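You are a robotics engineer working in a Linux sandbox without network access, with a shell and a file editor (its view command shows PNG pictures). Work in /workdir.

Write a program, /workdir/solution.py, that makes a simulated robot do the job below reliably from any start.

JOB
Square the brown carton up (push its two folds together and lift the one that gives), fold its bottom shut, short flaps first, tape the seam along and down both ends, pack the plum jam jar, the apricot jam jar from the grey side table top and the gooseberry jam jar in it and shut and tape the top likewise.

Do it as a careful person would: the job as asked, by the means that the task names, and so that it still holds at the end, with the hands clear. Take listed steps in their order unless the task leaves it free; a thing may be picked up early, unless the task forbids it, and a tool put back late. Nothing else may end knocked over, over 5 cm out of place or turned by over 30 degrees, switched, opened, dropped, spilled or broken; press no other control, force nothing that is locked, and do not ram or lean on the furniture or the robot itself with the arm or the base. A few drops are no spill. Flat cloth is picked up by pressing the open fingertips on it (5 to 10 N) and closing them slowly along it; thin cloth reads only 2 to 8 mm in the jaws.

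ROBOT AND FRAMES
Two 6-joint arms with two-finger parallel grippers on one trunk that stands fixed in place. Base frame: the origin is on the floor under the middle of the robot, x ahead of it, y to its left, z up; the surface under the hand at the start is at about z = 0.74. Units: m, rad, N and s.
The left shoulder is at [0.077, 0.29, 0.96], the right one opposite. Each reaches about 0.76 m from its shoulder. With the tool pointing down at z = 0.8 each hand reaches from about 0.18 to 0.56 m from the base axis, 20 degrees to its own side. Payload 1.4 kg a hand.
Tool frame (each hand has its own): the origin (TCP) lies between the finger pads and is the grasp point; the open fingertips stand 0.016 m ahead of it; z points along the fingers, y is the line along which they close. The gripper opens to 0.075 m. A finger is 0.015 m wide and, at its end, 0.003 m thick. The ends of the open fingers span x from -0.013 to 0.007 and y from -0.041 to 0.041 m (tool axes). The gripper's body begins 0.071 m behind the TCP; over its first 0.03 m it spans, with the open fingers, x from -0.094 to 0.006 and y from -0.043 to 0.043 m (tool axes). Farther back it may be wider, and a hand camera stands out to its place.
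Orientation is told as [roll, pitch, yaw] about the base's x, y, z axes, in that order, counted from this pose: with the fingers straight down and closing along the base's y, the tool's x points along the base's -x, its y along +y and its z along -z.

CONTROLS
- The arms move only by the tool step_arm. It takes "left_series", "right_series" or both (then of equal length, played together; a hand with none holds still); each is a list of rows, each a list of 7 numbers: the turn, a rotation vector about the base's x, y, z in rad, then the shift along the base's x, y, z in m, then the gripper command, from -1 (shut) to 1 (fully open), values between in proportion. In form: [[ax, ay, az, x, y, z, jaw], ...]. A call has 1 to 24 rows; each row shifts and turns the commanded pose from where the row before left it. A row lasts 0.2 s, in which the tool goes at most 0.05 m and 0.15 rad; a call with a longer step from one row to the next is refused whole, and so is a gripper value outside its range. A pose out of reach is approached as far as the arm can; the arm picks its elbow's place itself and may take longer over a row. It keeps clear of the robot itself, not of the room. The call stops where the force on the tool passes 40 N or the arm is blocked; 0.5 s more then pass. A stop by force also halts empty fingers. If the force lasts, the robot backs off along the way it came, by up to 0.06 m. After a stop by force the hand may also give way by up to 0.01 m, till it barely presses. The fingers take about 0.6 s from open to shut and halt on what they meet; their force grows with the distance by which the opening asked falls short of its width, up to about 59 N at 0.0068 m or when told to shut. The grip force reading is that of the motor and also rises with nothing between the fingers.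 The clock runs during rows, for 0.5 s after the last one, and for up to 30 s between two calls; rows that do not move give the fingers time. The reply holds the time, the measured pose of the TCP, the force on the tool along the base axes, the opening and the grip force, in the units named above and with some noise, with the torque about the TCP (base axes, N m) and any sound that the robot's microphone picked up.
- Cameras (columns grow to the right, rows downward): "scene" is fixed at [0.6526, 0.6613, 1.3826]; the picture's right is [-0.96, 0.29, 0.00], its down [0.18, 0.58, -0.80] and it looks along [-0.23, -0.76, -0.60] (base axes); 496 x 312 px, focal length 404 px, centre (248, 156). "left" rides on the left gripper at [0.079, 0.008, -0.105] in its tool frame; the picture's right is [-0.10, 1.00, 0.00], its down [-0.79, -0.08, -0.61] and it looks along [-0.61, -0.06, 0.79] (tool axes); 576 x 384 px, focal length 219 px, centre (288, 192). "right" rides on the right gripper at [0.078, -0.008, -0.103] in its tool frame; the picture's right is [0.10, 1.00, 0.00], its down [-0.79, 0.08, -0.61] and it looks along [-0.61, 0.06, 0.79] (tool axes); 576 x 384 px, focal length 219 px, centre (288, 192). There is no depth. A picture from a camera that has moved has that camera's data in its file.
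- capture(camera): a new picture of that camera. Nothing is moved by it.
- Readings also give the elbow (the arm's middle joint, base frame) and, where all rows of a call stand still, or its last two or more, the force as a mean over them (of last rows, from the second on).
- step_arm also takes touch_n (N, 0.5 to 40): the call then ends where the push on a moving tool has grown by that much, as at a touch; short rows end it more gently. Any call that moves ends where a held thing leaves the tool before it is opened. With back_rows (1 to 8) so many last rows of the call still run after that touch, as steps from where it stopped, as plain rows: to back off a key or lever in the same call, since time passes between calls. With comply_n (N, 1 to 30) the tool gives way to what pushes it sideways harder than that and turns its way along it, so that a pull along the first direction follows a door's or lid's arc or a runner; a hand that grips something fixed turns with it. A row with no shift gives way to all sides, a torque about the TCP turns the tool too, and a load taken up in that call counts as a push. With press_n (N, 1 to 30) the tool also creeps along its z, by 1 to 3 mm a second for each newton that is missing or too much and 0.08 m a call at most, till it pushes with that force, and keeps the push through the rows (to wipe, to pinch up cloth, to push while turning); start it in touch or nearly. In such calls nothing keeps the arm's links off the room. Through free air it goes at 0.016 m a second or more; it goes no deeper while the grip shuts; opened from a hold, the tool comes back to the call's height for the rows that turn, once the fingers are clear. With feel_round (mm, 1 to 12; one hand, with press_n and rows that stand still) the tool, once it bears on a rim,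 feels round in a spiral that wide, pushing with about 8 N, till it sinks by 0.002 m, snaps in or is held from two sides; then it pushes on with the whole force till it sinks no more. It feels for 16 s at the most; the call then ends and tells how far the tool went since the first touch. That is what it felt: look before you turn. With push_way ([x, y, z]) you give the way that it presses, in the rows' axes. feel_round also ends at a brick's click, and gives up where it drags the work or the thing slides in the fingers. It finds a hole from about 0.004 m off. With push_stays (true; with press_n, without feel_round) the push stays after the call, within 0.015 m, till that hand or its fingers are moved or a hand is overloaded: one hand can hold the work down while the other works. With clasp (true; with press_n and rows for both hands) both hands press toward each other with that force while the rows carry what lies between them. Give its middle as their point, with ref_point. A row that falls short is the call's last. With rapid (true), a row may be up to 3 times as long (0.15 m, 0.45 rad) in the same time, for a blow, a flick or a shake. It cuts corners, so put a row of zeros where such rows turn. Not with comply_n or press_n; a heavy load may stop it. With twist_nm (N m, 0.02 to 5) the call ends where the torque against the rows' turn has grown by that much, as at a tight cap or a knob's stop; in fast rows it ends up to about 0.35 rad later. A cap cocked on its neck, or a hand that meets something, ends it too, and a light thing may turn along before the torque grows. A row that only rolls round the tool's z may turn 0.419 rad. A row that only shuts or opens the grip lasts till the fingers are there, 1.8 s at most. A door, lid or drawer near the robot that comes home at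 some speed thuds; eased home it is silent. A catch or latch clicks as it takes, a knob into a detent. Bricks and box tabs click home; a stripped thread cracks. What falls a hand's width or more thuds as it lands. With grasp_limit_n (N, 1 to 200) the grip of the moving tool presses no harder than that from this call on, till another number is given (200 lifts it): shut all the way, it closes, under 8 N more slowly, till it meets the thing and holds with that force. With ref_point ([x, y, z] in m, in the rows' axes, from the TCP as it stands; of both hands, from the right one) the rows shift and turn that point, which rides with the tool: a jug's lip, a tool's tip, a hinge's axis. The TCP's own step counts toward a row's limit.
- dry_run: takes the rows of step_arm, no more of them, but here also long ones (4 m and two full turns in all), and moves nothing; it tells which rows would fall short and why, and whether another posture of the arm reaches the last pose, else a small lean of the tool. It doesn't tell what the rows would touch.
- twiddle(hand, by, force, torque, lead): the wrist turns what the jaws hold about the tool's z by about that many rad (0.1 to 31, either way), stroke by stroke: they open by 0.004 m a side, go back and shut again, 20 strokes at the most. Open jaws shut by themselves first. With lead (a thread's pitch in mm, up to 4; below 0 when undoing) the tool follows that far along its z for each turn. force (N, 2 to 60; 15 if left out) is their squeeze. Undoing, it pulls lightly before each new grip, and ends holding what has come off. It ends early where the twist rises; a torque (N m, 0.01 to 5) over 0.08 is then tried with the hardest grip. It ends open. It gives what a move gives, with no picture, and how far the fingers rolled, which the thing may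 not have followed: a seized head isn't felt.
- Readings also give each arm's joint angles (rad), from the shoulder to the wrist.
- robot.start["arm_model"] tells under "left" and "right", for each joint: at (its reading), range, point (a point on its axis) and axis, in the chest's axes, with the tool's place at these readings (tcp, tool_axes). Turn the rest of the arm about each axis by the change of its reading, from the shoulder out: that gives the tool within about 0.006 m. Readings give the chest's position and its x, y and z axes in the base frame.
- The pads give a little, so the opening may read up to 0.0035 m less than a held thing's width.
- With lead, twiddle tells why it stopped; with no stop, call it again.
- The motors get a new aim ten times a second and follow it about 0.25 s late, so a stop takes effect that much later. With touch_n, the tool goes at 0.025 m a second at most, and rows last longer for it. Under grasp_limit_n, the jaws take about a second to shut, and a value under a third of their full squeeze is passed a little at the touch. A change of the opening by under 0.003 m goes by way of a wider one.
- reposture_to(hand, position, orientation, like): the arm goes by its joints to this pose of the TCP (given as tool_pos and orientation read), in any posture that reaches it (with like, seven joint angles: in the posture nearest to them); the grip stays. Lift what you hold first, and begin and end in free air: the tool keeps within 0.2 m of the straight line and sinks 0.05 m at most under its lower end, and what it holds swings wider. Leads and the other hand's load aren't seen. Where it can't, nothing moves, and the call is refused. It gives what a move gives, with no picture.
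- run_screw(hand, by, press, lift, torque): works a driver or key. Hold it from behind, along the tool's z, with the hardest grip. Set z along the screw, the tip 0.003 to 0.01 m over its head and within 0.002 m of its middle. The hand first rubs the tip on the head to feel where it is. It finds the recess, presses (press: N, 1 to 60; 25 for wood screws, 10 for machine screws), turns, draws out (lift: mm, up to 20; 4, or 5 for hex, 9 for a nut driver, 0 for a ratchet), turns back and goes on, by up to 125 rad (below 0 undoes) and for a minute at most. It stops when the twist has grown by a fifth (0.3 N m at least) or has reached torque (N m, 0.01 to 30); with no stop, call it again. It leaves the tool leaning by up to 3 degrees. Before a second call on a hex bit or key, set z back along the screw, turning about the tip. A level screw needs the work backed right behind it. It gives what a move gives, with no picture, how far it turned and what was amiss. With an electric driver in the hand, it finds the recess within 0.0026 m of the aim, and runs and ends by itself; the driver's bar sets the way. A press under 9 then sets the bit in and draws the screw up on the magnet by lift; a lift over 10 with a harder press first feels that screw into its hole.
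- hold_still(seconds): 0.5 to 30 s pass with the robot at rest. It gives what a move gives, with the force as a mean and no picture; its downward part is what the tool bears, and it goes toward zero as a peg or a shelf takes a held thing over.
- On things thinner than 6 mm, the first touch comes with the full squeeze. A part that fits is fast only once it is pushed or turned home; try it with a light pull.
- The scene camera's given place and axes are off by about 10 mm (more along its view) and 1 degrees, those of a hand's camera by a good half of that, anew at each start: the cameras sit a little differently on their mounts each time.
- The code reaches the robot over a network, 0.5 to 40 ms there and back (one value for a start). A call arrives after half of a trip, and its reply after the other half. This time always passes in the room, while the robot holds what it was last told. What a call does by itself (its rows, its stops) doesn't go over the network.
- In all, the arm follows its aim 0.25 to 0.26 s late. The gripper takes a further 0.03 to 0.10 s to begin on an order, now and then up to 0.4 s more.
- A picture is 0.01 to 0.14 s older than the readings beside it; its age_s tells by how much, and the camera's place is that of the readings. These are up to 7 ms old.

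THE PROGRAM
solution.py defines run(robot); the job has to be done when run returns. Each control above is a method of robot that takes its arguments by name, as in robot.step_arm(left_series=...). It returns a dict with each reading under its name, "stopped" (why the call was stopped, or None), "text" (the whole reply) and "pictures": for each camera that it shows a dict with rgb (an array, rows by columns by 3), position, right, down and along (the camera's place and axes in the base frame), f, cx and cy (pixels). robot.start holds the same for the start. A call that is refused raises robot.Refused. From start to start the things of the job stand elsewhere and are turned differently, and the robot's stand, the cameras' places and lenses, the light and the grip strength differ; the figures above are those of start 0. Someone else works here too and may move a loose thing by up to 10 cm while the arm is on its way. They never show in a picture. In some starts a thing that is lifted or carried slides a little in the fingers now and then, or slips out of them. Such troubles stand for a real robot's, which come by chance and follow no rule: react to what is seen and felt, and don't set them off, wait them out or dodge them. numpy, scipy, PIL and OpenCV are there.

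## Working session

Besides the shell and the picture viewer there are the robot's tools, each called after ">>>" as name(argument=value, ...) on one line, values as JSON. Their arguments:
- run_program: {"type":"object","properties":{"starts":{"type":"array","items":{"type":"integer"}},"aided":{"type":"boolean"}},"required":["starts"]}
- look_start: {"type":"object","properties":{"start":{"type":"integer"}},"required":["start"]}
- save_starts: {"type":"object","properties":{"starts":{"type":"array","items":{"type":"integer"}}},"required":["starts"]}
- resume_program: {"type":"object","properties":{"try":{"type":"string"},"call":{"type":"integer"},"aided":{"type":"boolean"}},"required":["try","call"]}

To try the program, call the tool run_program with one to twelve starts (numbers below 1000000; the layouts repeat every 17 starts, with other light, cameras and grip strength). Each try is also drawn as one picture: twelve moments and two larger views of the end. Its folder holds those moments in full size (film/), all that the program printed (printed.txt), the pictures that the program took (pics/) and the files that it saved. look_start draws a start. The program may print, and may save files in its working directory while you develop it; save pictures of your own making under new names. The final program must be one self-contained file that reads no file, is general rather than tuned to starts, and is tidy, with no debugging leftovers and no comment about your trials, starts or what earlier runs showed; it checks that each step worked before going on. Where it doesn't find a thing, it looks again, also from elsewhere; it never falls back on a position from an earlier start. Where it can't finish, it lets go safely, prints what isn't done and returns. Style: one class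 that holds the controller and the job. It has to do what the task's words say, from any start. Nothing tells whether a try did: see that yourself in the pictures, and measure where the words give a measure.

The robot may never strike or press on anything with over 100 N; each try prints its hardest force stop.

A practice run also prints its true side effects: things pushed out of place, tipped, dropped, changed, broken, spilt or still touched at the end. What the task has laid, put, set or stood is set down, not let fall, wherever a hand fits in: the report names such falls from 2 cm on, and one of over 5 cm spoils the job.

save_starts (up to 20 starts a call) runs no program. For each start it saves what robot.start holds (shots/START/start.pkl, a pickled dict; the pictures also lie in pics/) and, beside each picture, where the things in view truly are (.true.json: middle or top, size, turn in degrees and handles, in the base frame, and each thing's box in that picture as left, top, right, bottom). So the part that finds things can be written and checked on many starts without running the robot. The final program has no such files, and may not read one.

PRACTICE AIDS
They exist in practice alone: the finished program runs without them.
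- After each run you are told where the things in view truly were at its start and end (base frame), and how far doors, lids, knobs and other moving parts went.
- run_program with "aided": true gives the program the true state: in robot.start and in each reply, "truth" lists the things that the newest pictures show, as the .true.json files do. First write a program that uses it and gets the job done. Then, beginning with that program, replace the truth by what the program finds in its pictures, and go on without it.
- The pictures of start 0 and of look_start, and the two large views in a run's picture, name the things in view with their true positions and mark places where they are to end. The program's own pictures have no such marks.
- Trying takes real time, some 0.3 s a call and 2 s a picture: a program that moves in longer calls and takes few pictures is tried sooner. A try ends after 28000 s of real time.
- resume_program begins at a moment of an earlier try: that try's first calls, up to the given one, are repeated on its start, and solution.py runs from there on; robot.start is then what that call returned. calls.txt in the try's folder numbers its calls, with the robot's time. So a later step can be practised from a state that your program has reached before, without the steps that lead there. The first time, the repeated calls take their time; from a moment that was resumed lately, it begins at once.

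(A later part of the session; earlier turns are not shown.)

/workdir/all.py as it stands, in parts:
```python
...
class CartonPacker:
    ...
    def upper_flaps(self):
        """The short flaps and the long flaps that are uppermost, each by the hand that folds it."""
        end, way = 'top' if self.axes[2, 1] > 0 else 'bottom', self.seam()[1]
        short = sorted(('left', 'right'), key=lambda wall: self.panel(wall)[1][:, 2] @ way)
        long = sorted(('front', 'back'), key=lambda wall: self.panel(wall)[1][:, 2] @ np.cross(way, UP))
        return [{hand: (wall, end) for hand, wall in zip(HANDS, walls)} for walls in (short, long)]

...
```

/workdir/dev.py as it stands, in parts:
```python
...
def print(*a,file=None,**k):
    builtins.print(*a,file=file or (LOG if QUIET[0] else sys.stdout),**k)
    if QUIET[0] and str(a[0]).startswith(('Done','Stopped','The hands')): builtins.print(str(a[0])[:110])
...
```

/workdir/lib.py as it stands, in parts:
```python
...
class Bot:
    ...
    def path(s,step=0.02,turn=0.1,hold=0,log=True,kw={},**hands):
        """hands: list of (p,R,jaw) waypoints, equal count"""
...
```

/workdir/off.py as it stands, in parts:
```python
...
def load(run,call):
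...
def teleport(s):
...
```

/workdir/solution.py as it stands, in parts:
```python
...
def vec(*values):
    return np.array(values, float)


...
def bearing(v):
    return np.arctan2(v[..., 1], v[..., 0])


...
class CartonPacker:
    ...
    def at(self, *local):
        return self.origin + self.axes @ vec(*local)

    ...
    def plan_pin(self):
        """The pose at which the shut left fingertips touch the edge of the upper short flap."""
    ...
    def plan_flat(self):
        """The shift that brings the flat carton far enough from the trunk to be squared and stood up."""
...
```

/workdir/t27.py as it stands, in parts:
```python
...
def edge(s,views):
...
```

View /workdir/runs/090_start23/film/10_553s.png

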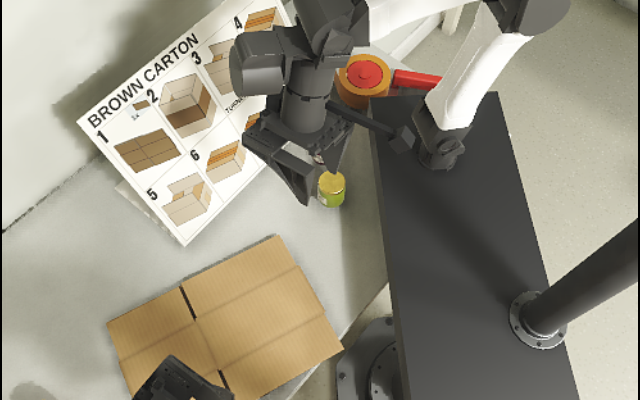

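```bash
cd /workdir && python build.py >/dev/null; cp bak/solution_087.py solution.py; cat > t57.py <<'E'
import os; os.environ['OMP_NUM_THREADS']=os.environ['OPENBLAS_NUM_THREADS']='1'
from off import *
import io,contextlib
s=load('090_start23',318); teleport(s)
print(s.origin,s.axes[:,0],s.edge[0],s.edge[1][:,0], s.plan_flat())
o=s.origin.copy()
def ok():
    b=io.StringIO()
    with contextlib.redirect_stdout(b):
        try: s.plan_pin(); return b.getvalue().split('pin')[1].strip()[:30]
        except Unfinished: return 'no'
for dx in (0,0.02,0.04):
  for dy in (0,-0.02,-0.04,-0.06):
    s.origin=o+vec(dx,dy,0)
    print(dx,dy,ok(),['%.3f'%s.obstacles['counter'](s.at(-0.02,-0.114-a,h)) for a,h in ((0.1,0.12),(0.15,0.15),(0.2,0.15))])
for d in sorted(glob.glob('runs/089_*')+glob.glob('runs/081_*')+glob.glob('runs/090_*')):
    m=re.search(r'CK placed call (\d+)',open(d+'/log.txt').read())
    if m:
        s=load(d[5:],int(m[1])); teleport(s)
        print(d,ok(),'%.0f'%np.degrees(bearing(s.axes[:,0])),['%.3f'%s.obstacles['counter'](s.at(-0.02,-0.114-a,h)) for a,h in ((0.1,0.12),(0.15,0.15),(0.2,0.15))])
E
python t57.py; cat build.py | tail -20
```

```text
[0.5073 0.0158 0.74  ] [0.8814 0.4724 0.    ] [0.4552 0.2288 0.74  ] [-0.6425 -0.7663  0.    ] [0.01 0.   0.  ]
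0 0 no ['0.061', '0.042', '0.024']
0 -0.02 0.0 0.55 ['0.076', '0.057', '0.039']
0 -0.04 0.0 0.55 ['0.091', '0.073', '0.054']
0 -0.06 0.0 0.55 ['0.107', '0.088', '0.070']
0.02 0 0.19999999999999996 0.55 ['0.048', '0.029', '0.011']
0.02 -0.02 0.1499999999999999 0.55 ['0.063', '0.045', '0.026']
0.02 -0.04 0.0 0.55 ['0.079', '0.060', '0.041']
0.02 -0.06 0.0 0.55 ['0.097', '0.075', '0.057']
0.04 0 0.2999999999999998 0.55 ['0.035', '0.016', '-0.002']
0.04 -0.02 -0.25 0.55 ['0.052', '0.032', '0.013']
0.04 -0.04 0.0 0.55 ['0.071', '0.047', '0.029']
0.04 -0.06 0.0 0.55 ['0.090', '0.062', '0.044']
runs/081_start21 0.0 0.55 45 ['0.306', '0.308', '0.309']
runs/081_start22 -1.1102230246251565e-16 0.55 47 ['0.287', '0.286', '0.285']
runs/081_start23 -1.1102230246251565e-16 0.55 52 ['0.224', '0.229', '0.235']
runs/081_start24 0.0 0.55 44 ['0.290', '0.287', '0.285']
runs/081_start25 -1.1102230246251565e-16 0.55 43 ['0.337', '0.335', '0.334']
runs/081_start26 0.0 0.55 44 ['0.364', '0.364', '0.364']
runs/081_start27 -1.1102230246251565e-16 0.55 47 ['0.373', '0.373', '0.374']
runs/081_start28 0.0 0.55 25 ['0.226', '0.208', '0.191']
runs/081_start30 0.0 0.55 28 ['0.213', '0.198', '0.183']
runs/081_start32 -1.1102230246251565e-16 0.55 36 ['0.259', '0.251', '0.243']
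runs/081_start34 -1.1102230246251565e-16 0.55 45 ['0.402', '0.401', '0.400']
runs/081_start35 -1.1102230246251565e-16 0.55 47 ['0.345', '0.347', '0.348']
runs/089_start44 -1.1102230246251565e-16 0.55 46 ['0.376', '0.375', '0.375']
runs/089_start64 0.0 0.55 28 ['0.239', '0.224', '0.208']
runs/090_start21 -1.1102230246251565e-16 0.55 45 ['0.306', '0.309', '0.311']
runs/090_start22 0.0 0.55 48 ['0.324', '0.325', '0.325']
runs/090_start23 no 28 ['0.061', '0.042', '0.024']
runs/090_start24 0.0 0.55 49 ['0.317', '0.318', '0.319']
runs/090_start25 -1.1102230246251565e-16 0.55 44 ['0.366', '0.366', '0.366']
runs/090_start26 -1.1102230246251565e-16 0.55 44 ['0.365', '0.364', '0.363']
runs/090_start27 -1.1102230246251565e-16 0.55 46 ['0.364', '0.364', '0.364']
runs/090_start30 0.0 0.55 24 ['0.208', '0.190', '0.172']
runs/090_start44 -1.1102230246251565e-16 0.55 46 ['0.376', '0.375', '0.375']
runs/090_start64 0.0 0.55 24 ['0.221', '0.203', '0.184']
text=''.join(open(f).read() for f in sorted(glob.glob('/workdir/src/*.py')))
def debug(n):
    s=ast.get_source_segment(text,n)
    if isinstance(n,ast.Expr):
        return bool(re.match(r"print\((?!f')|self\.(show|ck|spy|state|trouble|probe)\(|Taper\(",s))
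    return isinstance(n,ast.Assign) and s.startswith('self.sure')
lines=text.split('\n')
nodes=[n for n in ast.walk(ast.parse(text)) if isinstance(n,ast.stmt) and isinstance(n,(ast.Expr,ast.Assign)) and debug(n)]
for n in sorted(nodes,key=lambda n:(n.lineno,n.col_offset),reverse=True):
    assert n.lineno==n.end_lineno
    l=lines[n.lineno-1]; a,b=l[:n.col_offset],l[n.end_col_offset:]
    if a.strip(): l=re.sub(r';\s*$','',a)+b
    else: l=a+re.sub(r'^;\s*','',b)
    lines[n.lineno-1]=l if l.strip() else None
out=open('/workdir/header.txt').read()+'\n'.join(l for l in lines if l is not None)
ast.parse(out)
for i,l in enumerate(out.split('\n')):
    if ';' in re.sub(r'""".*|#.*','',l) and not re.search(r'[a-z]; [a-z]',l) or re.search(r'\bLOG\b|\bf\(|self\.sure|Taper',l): print('?',i+1,l)
open(sys.argv[1] if len(sys.argv)>1 else '/workdir/solution.py','w').write(out)
print(len(out.split('\n')),'lines; longest',max(map(len,out.split('\n'))))
```

```bash
cd /workdir && for r in 081_start23 090_start23; do echo $r; grep -E "^(spot|edge|counter|station|     leaflet|calib)" runs/$r/log.txt | head -9; done; grep -h -E "^(counter)" runs/08[19]*/log.txt runs/090*/log.txt; grep -h -E "leaflet err" runs/08[19]*/log.txt runs/090*/log.txt | paste - - ; grep -n "def find_counter" -A32 src/*.py | cut -d: -f2- | cut -c1-220; grep -n "def find_edge" -A25 src/*.py | cut -c1-220; grep -n "    def " src/ca_sight.py
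```

```text
081_start23
spot flat 0.41 -0.53
spot leaflet 0.85
     leaflet err (0,12,0) -2.1
calib (54,63,70,56,90,79,6,0) (82,55,60,69,51,88,25,40)
spot leaflet 6.88
     leaflet err (2,-6,0) 3.5
edge 0.334 -0.09 0.12
counter (0.20,0.20,0.14) 0.18 0.098
station 40.0 (0.382,-0.030,0.740) inside 0.012 room 0.040
090_start23
spot flat 0.41 -0.53
spot leaflet 0.85
     leaflet err (0,12,0) -2.1
calib (53,63,69,57,91,79,4,1) (93,45,58,71,53,78,25,42)
spot leaflet 6.00
     leaflet err (8,-14,0) 8.8
edge 0.302 -0.10 0.07
counter (0.20,0.20,0.20) 0.18 0.134
station 39.0 (0.386,-0.036,0.740) inside 0.015 room 0.009
counter (0.20,0.20,0.17) 0.20 0.068
counter (0.15,0.20,0.19) 0.18 0.092
counter (0.20,0.20,0.14) 0.18 0.098
counter (0.20,0.20,0.20) 0.20 0.076
counter (0.19,0.20,0.20) 0.20 0.066
counter (0.18,0.20,0.20) 0.20 0.022
counter (0.15,0.20,0.12) 0.13 0.08
counter (0.17,0.20,0.20) 0.20 0.004
counter (0.15,0.20,0.20) 0.20 0.08
counter (0.20,0.20,0.19) 0.19 0.098
counter (0.19,0.18,0.20) 0.17 0.08600000000000001
counter (0.20,0.18,0.20) 0.19 0.038
counter (0.15,0.20,0.20) 0.20 0.074
counter (0.12,0.19,0.20) 0.19 0.08
counter (0.20,0.20,0.16) 0.20 0.07200000000000001
counter (0.15,0.20,0.17) 0.15 0.078
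counter (0.20,0.20,0.20) 0.18 0.134
counter (0.20,0.20,0.20) 0.20 0.074
counter (0.19,0.20,0.17) 0.17 0.09
counter (0.20,0.20,0.20) 0.20 0.024
counter (0.14,0.20,0.20) 0.20 0.084
counter (0.15,0.20,0.20) 0.20 0.068
counter (0.14,0.20,0.20) 0.20 0.068
counter (0.13,0.19,0.14) 0.13 0.08600000000000001
     leaflet err (32,31,0) 0.5	     leaflet err (2,0,0) -2.3
     leaflet err (-8,0,0) 1.7	     leaflet err (-1,-2,0) 1.8
     leaflet err (0,12,0) -2.1	     leaflet err (2,-6,0) 3.5
     leaflet err (3,-56,0) 1.5	     leaflet err (-3,-6,0) 1.3
     leaflet err (35,11,0) 0.4	     leaflet err (-1,-1,0) -2.4
     leaflet err (9,-24,0) -0.4	     leaflet err (-1,2,0) -4.0
     leaflet err (38,6,0) -0.4	     leaflet err (2,-2,0) 1.8
     leaflet err (30,13,0) -1.2	     leaflet err (-6,-1,0) -1.5
     leaflet err (12,-10,0) -0.2	     leaflet err (1,2,0) 0.6
     leaflet err (-5,-19,0) 9.0	     leaflet err (5,-3,0) 1.8
     leaflet err (30,24,0) 0.4	     leaflet err (-2,-6,0) 1.8
     leaflet err (21,-25,0) 2.3	     leaflet err (1,-3,0) -0.1
     leaflet err (-3,-10,0) 3.9	     leaflet err (-2,-4,0) 1.1
     leaflet err (-3,-4,0) 0.7	     leaflet err (32,31,0) 0.5
     leaflet err (1,-2,0) -1.5	     leaflet err (-8,0,0) 1.7
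     leaflet err (-3,0,0) 0.2	     leaflet err (0,12,0) -2.1
     leaflet err (8,-14,0) 8.8	     leaflet err (3,-56,0) 1.5
     leaflet err (-2,-6,0) 1.1	     leaflet err (35,11,0) 0.4
     leaflet err (2,-7,0) 0.2	     leaflet err (9,-24,0) -0.4
     leaflet err (-1,-4,0) -2.5	     leaflet err (38,6,0) -0.4
     leaflet err (2,-1,0) 2.2	     leaflet err (12,-10,0) -0.2
     leaflet err (-3,0,0) -0.5	     leaflet err (-3,-10,0) 3.9
     leaflet err (-1,-1,0) 0.2	     leaflet err (0,2,0) 1.3
45:    def find_counter(self):
 of the lines along it that show from all sides, the nearest."""
src/ca_sight.py-47-        corner, axes = self.edge
src/ca_sight.py-48-        top = corner + (COUNTER - TABLE) * UP
src/ca_sight.py-49-        back, slope = grid(np.arange(0, 0.14, 0.002), np.arange(-0.06, 0.061, 0.015))
src/ca_sight.py-50-        y, views, scores = np.linspace(-0.05, -0.25, 40), [], []
, None] * y - back[:, None])[..., None] * axes[:, 0] + y[:, None] * axes[:, 1]

src/ca_sight.py-53-            views.append(self.look_at('left', disc(top + axes @ vec(-0.06, -0.12, 0), 0.1, 8), views))
, 0]) for side in (-0.003, 0.003)])
src/ca_sight.py-55-            grey, strength = sample(views[-1]['grey'], pixels) + 1, sample(views[-1]['strength'], pixels)
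src/ca_sight.py-56-            plain = in_sight(views[-1], pixels).all(0) & (grey[0] > 80)
src/ca_sight.py-57-            scores.append((plain * np.minimum(np.abs(np.log(grey[0] / grey[1])) + np.abs(strength[1] - strength[0]), 0.2)).mean(1))
src/ca_sight.py-58-        score = np.median(scores, 0); print('counter',f(np.max(scores,1),2),'%.2f'%score.max(),back[score.argmax()])

, 0], axes)
src/ca_sight.py-61-

src/ca_sight.py-63-        """Search the table for the tape gun, by its red hub and handle, which may lie under the robot's beam. Tells whether it showed."""
src/ca_sight.py-64-        x, y = grid(np.arange(-0.1, 0.8, 0.008), np.arange(-0.8, 0.8, 0.008))
src/ca_sight.py-65-        hubs = np.column_stack([x, y, GUN_LEVEL + 0.025 + 0 * x])
, 1] + 0.12) < 0.27]
, None] + disc(0, 0.024, 8)) for v in views)
, None] + disc(0, 0.046, 8)) for v in views)
src/ca_sight.py-69-        hub = hubs[np.minimum(red, 2 * orange).argmax()]
, None] * UP)
src/ca_sight.py-71-        middles = hub - axes @ ROLL - 0.025 * UP
, None] + np.linspace((-0.14, -0.018, 0.012), (-0.035, -0.018, 0.012), 8) @ np.swapaxes(axes, 1, 2)
src/ca_sight.py-73-        reds = np.array([votes(v, 'red', handles) for v in views])
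src/ca_sight.py-74-        i = np.maximum(reds, 0.2 * reds).sum(0).argmax()
src/ca_sight.py-75-

src/ca_sight.py-77-            A = turn(x[2] * UP) @ axes[i]
4:    def spot_flat(self, views):
16:    def spot_leaflet(self, views):
18:        def match(feet, angles):
30:    def spot_edge(self, views):
45:    def find_counter(self):
62:    def spot_gun(self, views):
76:        def placed(x):
80:        def parts(x):
91:    def spot_sag(self):
96:        def score(x):
102:    def spot_jar(self, name, views):
118:        def score(by):
127:    def unmasked(self, view):
138:    def fit_carton(self, views):
144:        def pieces(x):
152:        def score(x):
163:    def spot_carton(self, views):
187:    def seek(self, what, spot, marks, hands):
199:    def tape_shown(self, views):
208:    def tell_ends(self, views):
218:    def refind_carton(self, hands=HANDS):
223:    def refind_gun(self):
226:    def refind_jar(self, name, hand):
234:    def confirm(self, what, hand, colour, pieces, strays):
241:    def confirm_carton(self, hand):
244:    def confirm_gun(self, hand):
247:    def find_things(self):
```

```bash
cd /workdir && for d in runs/090_start*; do echo "== $d"; grep -E "^(long|!|fold_long ok)|\| F|flaps" $d/log.txt | grep -vE "^     lw" | cut -c1-150 | sed -n '/^long/,$p' | grep -E "^(long|!|fold)" ; done; grep -n "BRACE =\|PADS_APART =\|BRACE," src/a_geometry.py src/b_things.py | head; cat > t58.py <<'E'
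from off import *
for d in sorted(glob.glob('runs/0[789]*_*')):
    if not os.path.exists(d+'/log.txt'): continue
    for m in re.finditer(r'CK long call (\d+)',open(d+'/log.txt').read()):
        try: s=load(d[5:],int(m[1]))
        except Exception as e: print(d,e); continue
        n=s.upper_flaps()[1]; print(d[5:],n['left'][1],[int(np.degrees(s.flaps.get(n[h],0))) for h in n])
E
python t58.py | paste - - -
```

```text
== runs/090_start21
long (0,0) False
!350 the left finger slipped off its flap @strokes<fold_long<fold_long<shut_and_tape
long (8,90) True
!400 a finger came down on the edge of a flap @straddle<fold_long<fold_long<shut_and_tape
long (8,90) True
!430 a finger came down on the edge of a flap @straddle<fold_long<fold_long<shut_and_tape
long (8,50) True
fold_long ok ('left', 7) 4
!350 the left finger slipped off its flap @strokes<fold_long<fold_long<shut_and_tape
!400 a finger came down on the edge of a flap @straddle<fold_long<fold_long<shut_and_tape
!430 a finger came down on the edge of a flap @straddle<fold_long<fold_long<shut_and_tape
== runs/090_start22
long (0,0) False
!375 the left finger slipped off its flap @strokes<fold_long<fold_long<shut_and_tape
long (9,90) True
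!420 a finger came down on the edge of a flap @straddle<fold_long<fold_long<shut_and_tape
long (11,90) True
!451 a finger came down on the edge of a flap @straddle<fold_long<fold_long<shut_and_tape
long (11,89) True
!481 a finger came down on the edge of a flap @straddle<fold_long<fold_long<shut_and_tape
long (9,90) True
!511 a finger came down on the edge of a flap @straddle<fold_long<fold_long<shut_and_tape
!375 the left finger slipped off its flap @strokes<fold_long<fold_long<shut_and_tape
!420 a finger came down on the edge of a flap @straddle<fold_long<fold_long<shut_and_tape
!451 a finger came down on the edge of a flap @straddle<fold_long<fold_long<shut_and_tape
!481 a finger came down on the edge of a flap @straddle<fold_long<fold_long<shut_and_tape
!511 a finger came down on the edge of a flap @straddle<fold_long<fold_long<shut_and_tape
== runs/090_start23
== runs/090_start24
long (0,0) False
!358 the left hand did not come to rest on the shut flaps @fold_long<fold_long<shut_and_tape
long (47,90) False
fold_long ok ('left', 13) 2
!358 the left hand did not come to rest on the shut flaps @fold_long<fold_long<shut_and_tape
== runs/090_start25
long (0,0) False
!344 the left finger slipped off its flap @strokes<fold_long<fold_long<shut_and_tape
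long (7,7) True
fold_long ok ('right', 6) 2
!301 a move was cut short: stopped in row 12 (right hand): the arm was bloc @travel<look_at<seek<refind_gun<ready_gun
!344 the left finger slipped off its flap @strokes<fold_long<fold_long<shut_and_tape
== runs/090_start26
long (0,0) False
!275 the carton is not where it was @confirm<confirm_carton<straddle<fold_long<fold_long<shut_and_tape
long (0,0) False
fold_long ok ('right', 9) 2
!275 the carton is not where it was @confirm<confirm_carton<straddle<fold_long<fold_long<shut_and_tape
== runs/090_start27
long (0,6) True
fold_long ok turn 1
== runs/090_start30
long (0,0) False
!341 the left finger slipped off its flap @strokes<fold_long<fold_long<shut_and_tape
long (2,90) True
!384 a finger came down on the edge of a flap @straddle<fold_long<fold_long<shut_and_tape
long (3,39) True
!478 the left finger slipped off its flap @strokes<fold_long<fold_long<shut_and_tape
long (35,90) False
fold_long ok ('left', 5) 4
!341 the left finger slipped off its flap @strokes<fold_long<fold_long<shut_and_tape
!384 a finger came down on the edge of a flap @straddle<fold_long<fold_long<shut_and_tape
!478 the left finger slipped off its flap @strokes<fold_long<fold_long<shut_and_tape
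== runs/090_start44
long (0,0) False
fold_long ok None 1
== runs/090_start64
long (0,0) False
!311 the carton is not where it was @confirm<confirm_carton<straddle<fold_long<fold_long<shut_and_tape
!356 the carton is not where it was @confirm<confirm_carton<carry_carton<stand_at_station<shut_and_tape
!370 no flap to carry the carton by is in reach @carry_carton<stand_at_station<shut_and_tape
long (0,0) False
!549 the left finger slipped off its flap @strokes<fold_long<fold_long<shut_and_tape
long (3,69) True
fold_long ok None 3
!311 the carton is not where it was @confirm<confirm_carton<straddle<fold_long<fold_long<shut_and_tape
!356 the carton is not where it was @confirm<confirm_carton<carry_carton<stand_at_station<shut_and_tape
!370 no flap to carry the carton by is in reach @carry_carton<stand_at_station<shut_and_tape
!549 the left finger slipped off its flap @strokes<fold_long<fold_long<shut_and_tape
src/a_geometry.py:98:PADS_APART, BRACE = 0.026, 0.036
runs/072_start4 'Dev' object has no attribute 'edge'	074_start11 bottom [40, 88]	074_start12 bottom [90, 90]
074_start2 bottom [90, 90]	074_start3 bottom [90, 84]	074_start4 bottom [88, 88]
074_start6 bottom [89, 89]	076_start0 bottom [90, 89]	076_start0 top [90, 90]
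076_start1 bottom [89, 90]	076_start1 bottom [90, 89]	076_start1 bottom [89, 89]
076_start13 bottom [90, 89]	076_start13 bottom [89, 89]	076_start14 bottom [90, 90]
076_start15 bottom [89, 89]	076_start15 bottom [89, 89]	076_start15 bottom [88, 89]
076_start15 top [90, 88]	076_start15 top [90, 90]	076_start16 bottom [89, 90]
076_start16 bottom [90, 89]	076_start16 bottom [90, 90]	076_start5 bottom [90, 90]
076_start7 bottom [90, 89]	076_start7 bottom [89, 89]	076_start7 bottom [89, 89]
076_start7 bottom [90, 89]	079_start19 bottom [90, 89]	079_start19 top [90, 89]
079_start19 top [90, 89]	079_start19 top [90, 90]	079_start20 bottom [89, 89]
079_start20 bottom [90, 89]	079_start20 bottom [88, 89]	079_start20 top [90, 89]
079_start20 top [90, 89]	079_start21 bottom [89, 89]	079_start21 bottom [89, 89]
079_start21 top [90, 89]	079_start21 top [90, 90]	079_start21 top [90, 90]
079_start22 bottom [90, 90]	079_start23 bottom [89, 90]	079_start25 bottom [89, 90]
079_start25 bottom [89, 89]	079_start25 bottom [89, 89]	079_start27 bottom [90, 90]
079_start27 top [4, 38]	079_start28 bottom [90, 89]	079_start28 bottom [89, 89]
079_start29 bottom [90, 89]	079_start29 top [90, 90]	079_start29 top [90, 90]
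079_start29 top [90, 90]	079_start31 bottom [90, 90]	079_start31 top [90, 90]
079_start33 bottom [90, 89]	079_start33 bottom [90, 90]	079_start33 bottom [90, 90]
079_start33 top [89, 89]	081_start21 bottom [90, 90]	081_start21 top [90, 89]
081_start22 bottom [89, 89]	081_start22 bottom [90, 90]	081_start22 bottom [89, 89]
081_start22 top [90, 90]	081_start22 top [90, 90]	081_start23 bottom [89, 89]
081_start23 top [90, 90]	081_start24 bottom [90, 89]	081_start24 top [90, 89]
081_start25 bottom [89, 89]	081_start25 top [90, 89]	081_start26 bottom [90, 90]
081_start26 top [89, 89]	081_start27 bottom [89, 89]	081_start27 top [90, 90]
081_start28 bottom [89, 89]	081_start28 top [90, 90]	081_start30 bottom [89, 88]
081_start30 top [89, 89]	081_start32 bottom [90, 89]	081_start32 bottom [89, 90]
081_start32 bottom [90, 90]	081_start32 top [89, 90]	081_start34 bottom [90, 90]
081_start34 top [90, 90]	081_start34 top [89, 89]	081_start35 bottom [90, 90]
081_start35 top [89, 90]	090_start21 bottom [90, 90]	090_start24 bottom [90, 90]
090_start25 bottom [90, 90]	090_start26 bottom [90, 90]	090_start27 bottom [90, 90]
090_start30 bottom [90, 90]	090_start44 bottom [90, 90]	090_start64 bottom [90, 90]
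```

```bash
cd /workdir && sed -n 1,61p src/ca_sight.py; sed -n '/def find_things/,$p' src/ca_sight.py; grep -n "def tape_seam" -A60 src/f_tape.py | cut -c1-220
```

```text
    # ------------------------------------------------------------ finding things

    def spot_flat(self, views):
        """Search the table for the flat carton, a tan sheet with something else all round. Tells whether it showed."""
        x, y, angle = grid(np.arange(0.1, 0.75, 0.02), np.arange(-0.55, 0.55, 0.02), np.arange(0, 2.8, 0.14))
        middles, axes = np.column_stack([x, y, TABLE + 0 * x]), turn(angle[:, None] * UP) * (1, -1, 1)
        sheet = np.transpose(grid(np.linspace(-0.155, 0.155, 6), np.linspace(-0.103, 0.103, 4), [0.01]))
        beside = np.vstack([np.transpose(grid(np.linspace(-0.15, 0.15, 4), (-0.135, 0.135), [0.0])),
                            np.transpose(grid((-0.187, 0.187), np.linspace(-0.1, 0.1, 3), [0.0]))])
        inner, outer = (sum(votes(v, 'card', middles[:, None] + marks @ np.swapaxes(axes, 1, 2)) for v in views) for marks in (sheet, beside))
        i = np.argmax(inner - 0.7 * outer)
        self.origin, self.axes, self.opening = middles[i] + 0.07 * axes[i, :, 0], axes[i], FLAT; print('spot flat %.2f %.2f'%(inner[i],outer[i]))
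        return inner[i] > 0.4 and outer[i] < 0 and self.fit_carton(views) > 0.85

    def spot_leaflet(self, views):
        """Search behind the flat carton for the leaflet, by its drawings. Tells whether it showed."""
        def match(feet, angles):
            axes = np.swapaxes(turn(angles[..., None] * UP), -1, -2)
            return sum(votes(v, 'card', feet[..., None, :] + DRAWINGS @ axes)
                       - 0.7 * votes(v, 'card', feet[..., None, :] + PAPER @ axes) for v in views)

        along, behind, angle = grid(np.arange(-0.35, 0.25, 0.015), np.arange(0.08, 0.36, 0.015), np.arange(-0.6, 0.61, 0.08))
        feet, angle = self.origin + np.column_stack([along, behind, 0 * along]) @ self.axes.T, angle + bearing(-self.axes[:, 0])
        i = match(feet, angle).argmax()
        score, x = climb(lambda x: match(feet[i] + np.r_[x[:2], 0], angle[i] + x[2]), vec(0.01, 0.01, 0.05), self.random, 0.1)
        self.note_leaflet(feet[i] + np.r_[x[:2], 0], turn((angle[i] + x[2]) * UP)); print('spot leaflet %.2f'%score)
        return score > 0.7

    def spot_edge(self, views):
        """Find the table's near edge: the line before the leaflet at which the pale top ends in most views."""
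        foot, axes = self.leaflet
        depth, slope = grid(np.arange(0.26, 0.46, 0.002), np.arange(-0.1, 0.101, 0.01))
        x, score = np.linspace(-0.45, 0.3, 50), 0
        lines = foot + x[:, None] * axes[:, 0] + (slope[:, None] * x - depth[:, None])[..., None] * axes[:, 1]
        for view in views:
            pixels = np.array([project(view, lines + side * axes[:, 1]) for side in (0.003, -0.003)])
            grey, strength = sample(view['grey'], pixels) + 1, sample(view['strength'], pixels)
            plain = in_sight(view, pixels).all(0) & (grey[0] > 80) & (grey[1] > 55) & (strength[0] < 0.16)
            score += (plain * np.minimum(np.abs(np.log(grey[0] / grey[1])) + strength[1] - strength[0], 0.2)).mean(1)
        i = score.argmax(); print('edge %.3f %.2f %.2f'%(depth[i],slope[i],score[i]))
        A = turn(slope[i] * UP) @ axes
        self.note_edge(foot - depth[i] * axes[:, 1] - 0.39 * A[:, 0], A)

    def find_counter(self):
        """Find the counter's face: of the lines along it that show from all sides, the nearest."""
        corner, axes = self.edge
        top = corner + (COUNTER - TABLE) * UP
        back, slope = grid(np.arange(0, 0.14, 0.002), np.arange(-0.06, 0.061, 0.015))
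        y, views, scores = np.linspace(-0.05, -0.25, 40), [], []
        lines = top + (slope[:, None] * y - back[:, None])[..., None] * axes[:, 0] + y[:, None] * axes[:, 1]
        for _ in range(3):
            views.append(self.look_at('left', disc(top + axes @ vec(-0.06, -0.12, 0), 0.1, 8), views))
            pixels = np.array([project(views[-1], lines + side * axes[:, 0]) for side in (-0.003, 0.003)])
            grey, strength = sample(views[-1]['grey'], pixels) + 1, sample(views[-1]['strength'], pixels)
            plain = in_sight(views[-1], pixels).all(0) & (grey[0] > 80)
            scores.append((plain * np.minimum(np.abs(np.log(grey[0] / grey[1])) + np.abs(strength[1] - strength[0]), 0.2)).mean(1))
        score = np.median(scores, 0); print('counter',f(np.max(scores,1),2),'%.2f'%score.max(),back[score.argmax()])
        if score.max() > 0.08:
            self.note_edge(corner - back[score > 0.8 * score.max()].min() * axes[:, 0], axes)

    def find_things(self):
        """Find the carton and the leaflet roughly, calibrate the arms on the carton, then find all things well."""
        self.origin, self.obstacles = None, {'unseen': lambda P: P[..., 2] - TABLE - 0.18}
        views = [coloured(self.raw_view(self.robot.start, 'scene'))] if self.reply is self.robot.start else [self.look('scene')]
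        for hand, side in product(HANDS * 2, (-0.2, 0.2)):
            if any(self.spot_flat([v]) for v in views[::-1]) and any(self.spot_leaflet([v]) for v in views[::-1]):
                break
            self.origin = None
            self.park(OTHER[hand])
            views += [self.look_at(hand, disc(vec(0.45, side, TABLE), 0.2, 8), views), self.look('scene')]
        else:
            self.origin = None
            raise Unfinished('the carton and its leaflet are not to be seen')
        self.obstacles['unseen'] = lambda P: np.minimum(P[..., 2] - TABLE - 0.065, self.obstacles['leaflet'](P) - 0.02)
        self.park('left')
        close = []
        for hand in ('right', 'left'):
            close += self.survey(hand, 8)
            self.park(hand)
        agreeing = np.reshape(self.calibrate(close), (2, -1)); print('calib',f(agreeing[0]),f(agreeing[1]))
        if np.sort(agreeing)[:, 2].min() < 40:
            raise Unfinished('the views of the flat carton do not agree')
        close = [self.placed(view, self.errors[view['name']]) for view in close]
        self.spot_leaflet(close)
        self.spot_edge(close)
        views = [views[0], self.look('scene')]
        if not any(self.spot_gun(some) for some in (close, views)) and self.gun is None:
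            self.note_gun(self.leaflet[0] + self.leaflet[1] @ vec(0.33, -0.15, GUN_LEVEL - TABLE), self.leaflet[1])
        for name in JARS:
            if not any(self.spot_jar(name, some) for some in (close, views)):
                self.refind_jar(name, 'left')
        self.refind_gun()
        self.find_counter()
        self.park('left')
        del self.obstacles['unseen']
        self.note_strip()
        self.plan_station()
91:    def tape_seam(self):
92-        """Draw one strip up the end wall, along the seam and down the other end wall."""
93-        top, way = self.seam()
94-        radius, half, press = ROLLER_RADIUS, LONG / 2 + CARD, 6.0
95-
96-        def pose(x, z, lean):
97-            return self.gun_pose(top + x * way + z * UP, way, np.radians(lean))
98-
99-        def draw(x, z, lean, push=None, step=0.005, rest=0, counter=None, via=()):
100-            pushes = {} if push is None else {'right': push[0] * way + push[1] * UP}
101-            paths = {'right': [pose(*place) for place in (*via, (x, z, lean))]}
102-            if counter is not None:
103-                pushes['left'], paths['left'] = counter[0] * way + counter[1] * UP, [self.aimed('left')]
104-            self.go(**paths, step=step, swing=0.05, pushes=pushes, rest=rest); Taper(self,top,way).rep('%d %d'%(x*1000,z*1000))
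105-            return (self.roller() - top) @ way, (self.roller() - top) @ UP
106-
107-        ahead = [(-0.03, radius, 90), (0.01, radius, 80), (0.05, radius, 68), (half, radius, 50), (half + radius, -0.04, 40), (half + 0.045, -0.03, 59)]
108-        steadying = self.plan_steadying(top, way, np.array([self.posture('right', *pose(*a)) for a in ahead]))
109-        start = -half - radius
110-        draw(start - 0.006, -0.05, 97)
111-        self.settle('right')
112-        for start in start + vec(0, 0.006, 0.012, 0.018):
113-            draw(start, -0.05, 97, (press, 0), rest=4, counter=(-2, -19))
114-            if self.exerted('right') @ way > 0.6 * press:
115-                break
116-            if self.lag('right') @ way < -0.025:
117-                raise Unfinished('the roller did not meet the end wall')
118-        self.heard.clear()
119-        wall = draw(start, -0.003, 97, (press, 1))[0]
120-        if 'rip' not in self.heard:
121-            draw(wall - 0.03, -0.003, 97, (0, 0), counter=(0, -12))
122-            raise Unfinished('the tape did not catch on the end wall')
123-        self.heard.clear()
124-        half += min(wall + half + radius - 0.005, 0)
125-        draw(wall + 0.002, radius + 0.008, 97, (1.2, 0), 0.003)
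126-        edge = wall + radius - 0.004
127-        draw(edge + 0.006, radius + 0.008, 97, (0.3, 0), 0.003, counter=(0, -12))
128-        draw(edge + 0.008, radius, 97, (0.3, -press), 0.002)
129-        level = draw(-0.03, radius, 90)[1]; self.ck('half')
130-        self.shift('left', -0.04 * self.aimed('left')[1][:, 2], step=0.008, pushes={'left': np.zeros(3)})
131-        self.travel('left', *steadying[0], jaw=1.0)
132-        self.go(left=steadying[1:], step=0.004)
133-        self.stay(3, pushes={'left': -11 * UP})
134-        x = draw(half - 0.022, level, 54, via=np.linspace((-0.03, level, 90), (half - 0.022, level, 54), 5)[1:-1])[0]
135-        x = draw(2 * half - 0.032 - x, level, 50)[0]; self.ck('edge')
136-        torn = 'snap' in self.heard
137-        draw(x, level, 50, (0, -0.5), rest=2)
138-        wall = half + radius - 0.003
139-        draw(wall + 0.007, level, 45, (0, 0), 0.003)
140-        draw(wall + 0.007, -0.012, 40, (0, 0), 0.003)
141-        self.settle('right', within=0.002)
142-        draw(wall, -0.014, 40, (-press, -0.5), 0.001, rest=2, counter=(3, -12))
143-        draw(wall, -0.053, 40, (-press, -1)); self.ck('down')
144-        draw(wall, -0.055, 59, (-0.8 * press, -1), via=[(wall, -0.054, 50)])
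145-        draw(wall + 0.002, -0.055, 59, (0, 0), 0.002, rest=2, counter=(0, -11))
146-        draw(wall + 0.035, -0.03, 59)
147-        self.go(left=steadying[1::-1], step=0.006, pushes={'left': np.zeros(3)})
148-        self.park('left')
149-        self.go(right=[pose(wall + 0.03, 0.05, 59), pose(0.0, 0.06, 65)], step=0.012, swing=0.05)
150-        if torn:
151-            raise Unfinished('the tape was cut on the way')
```

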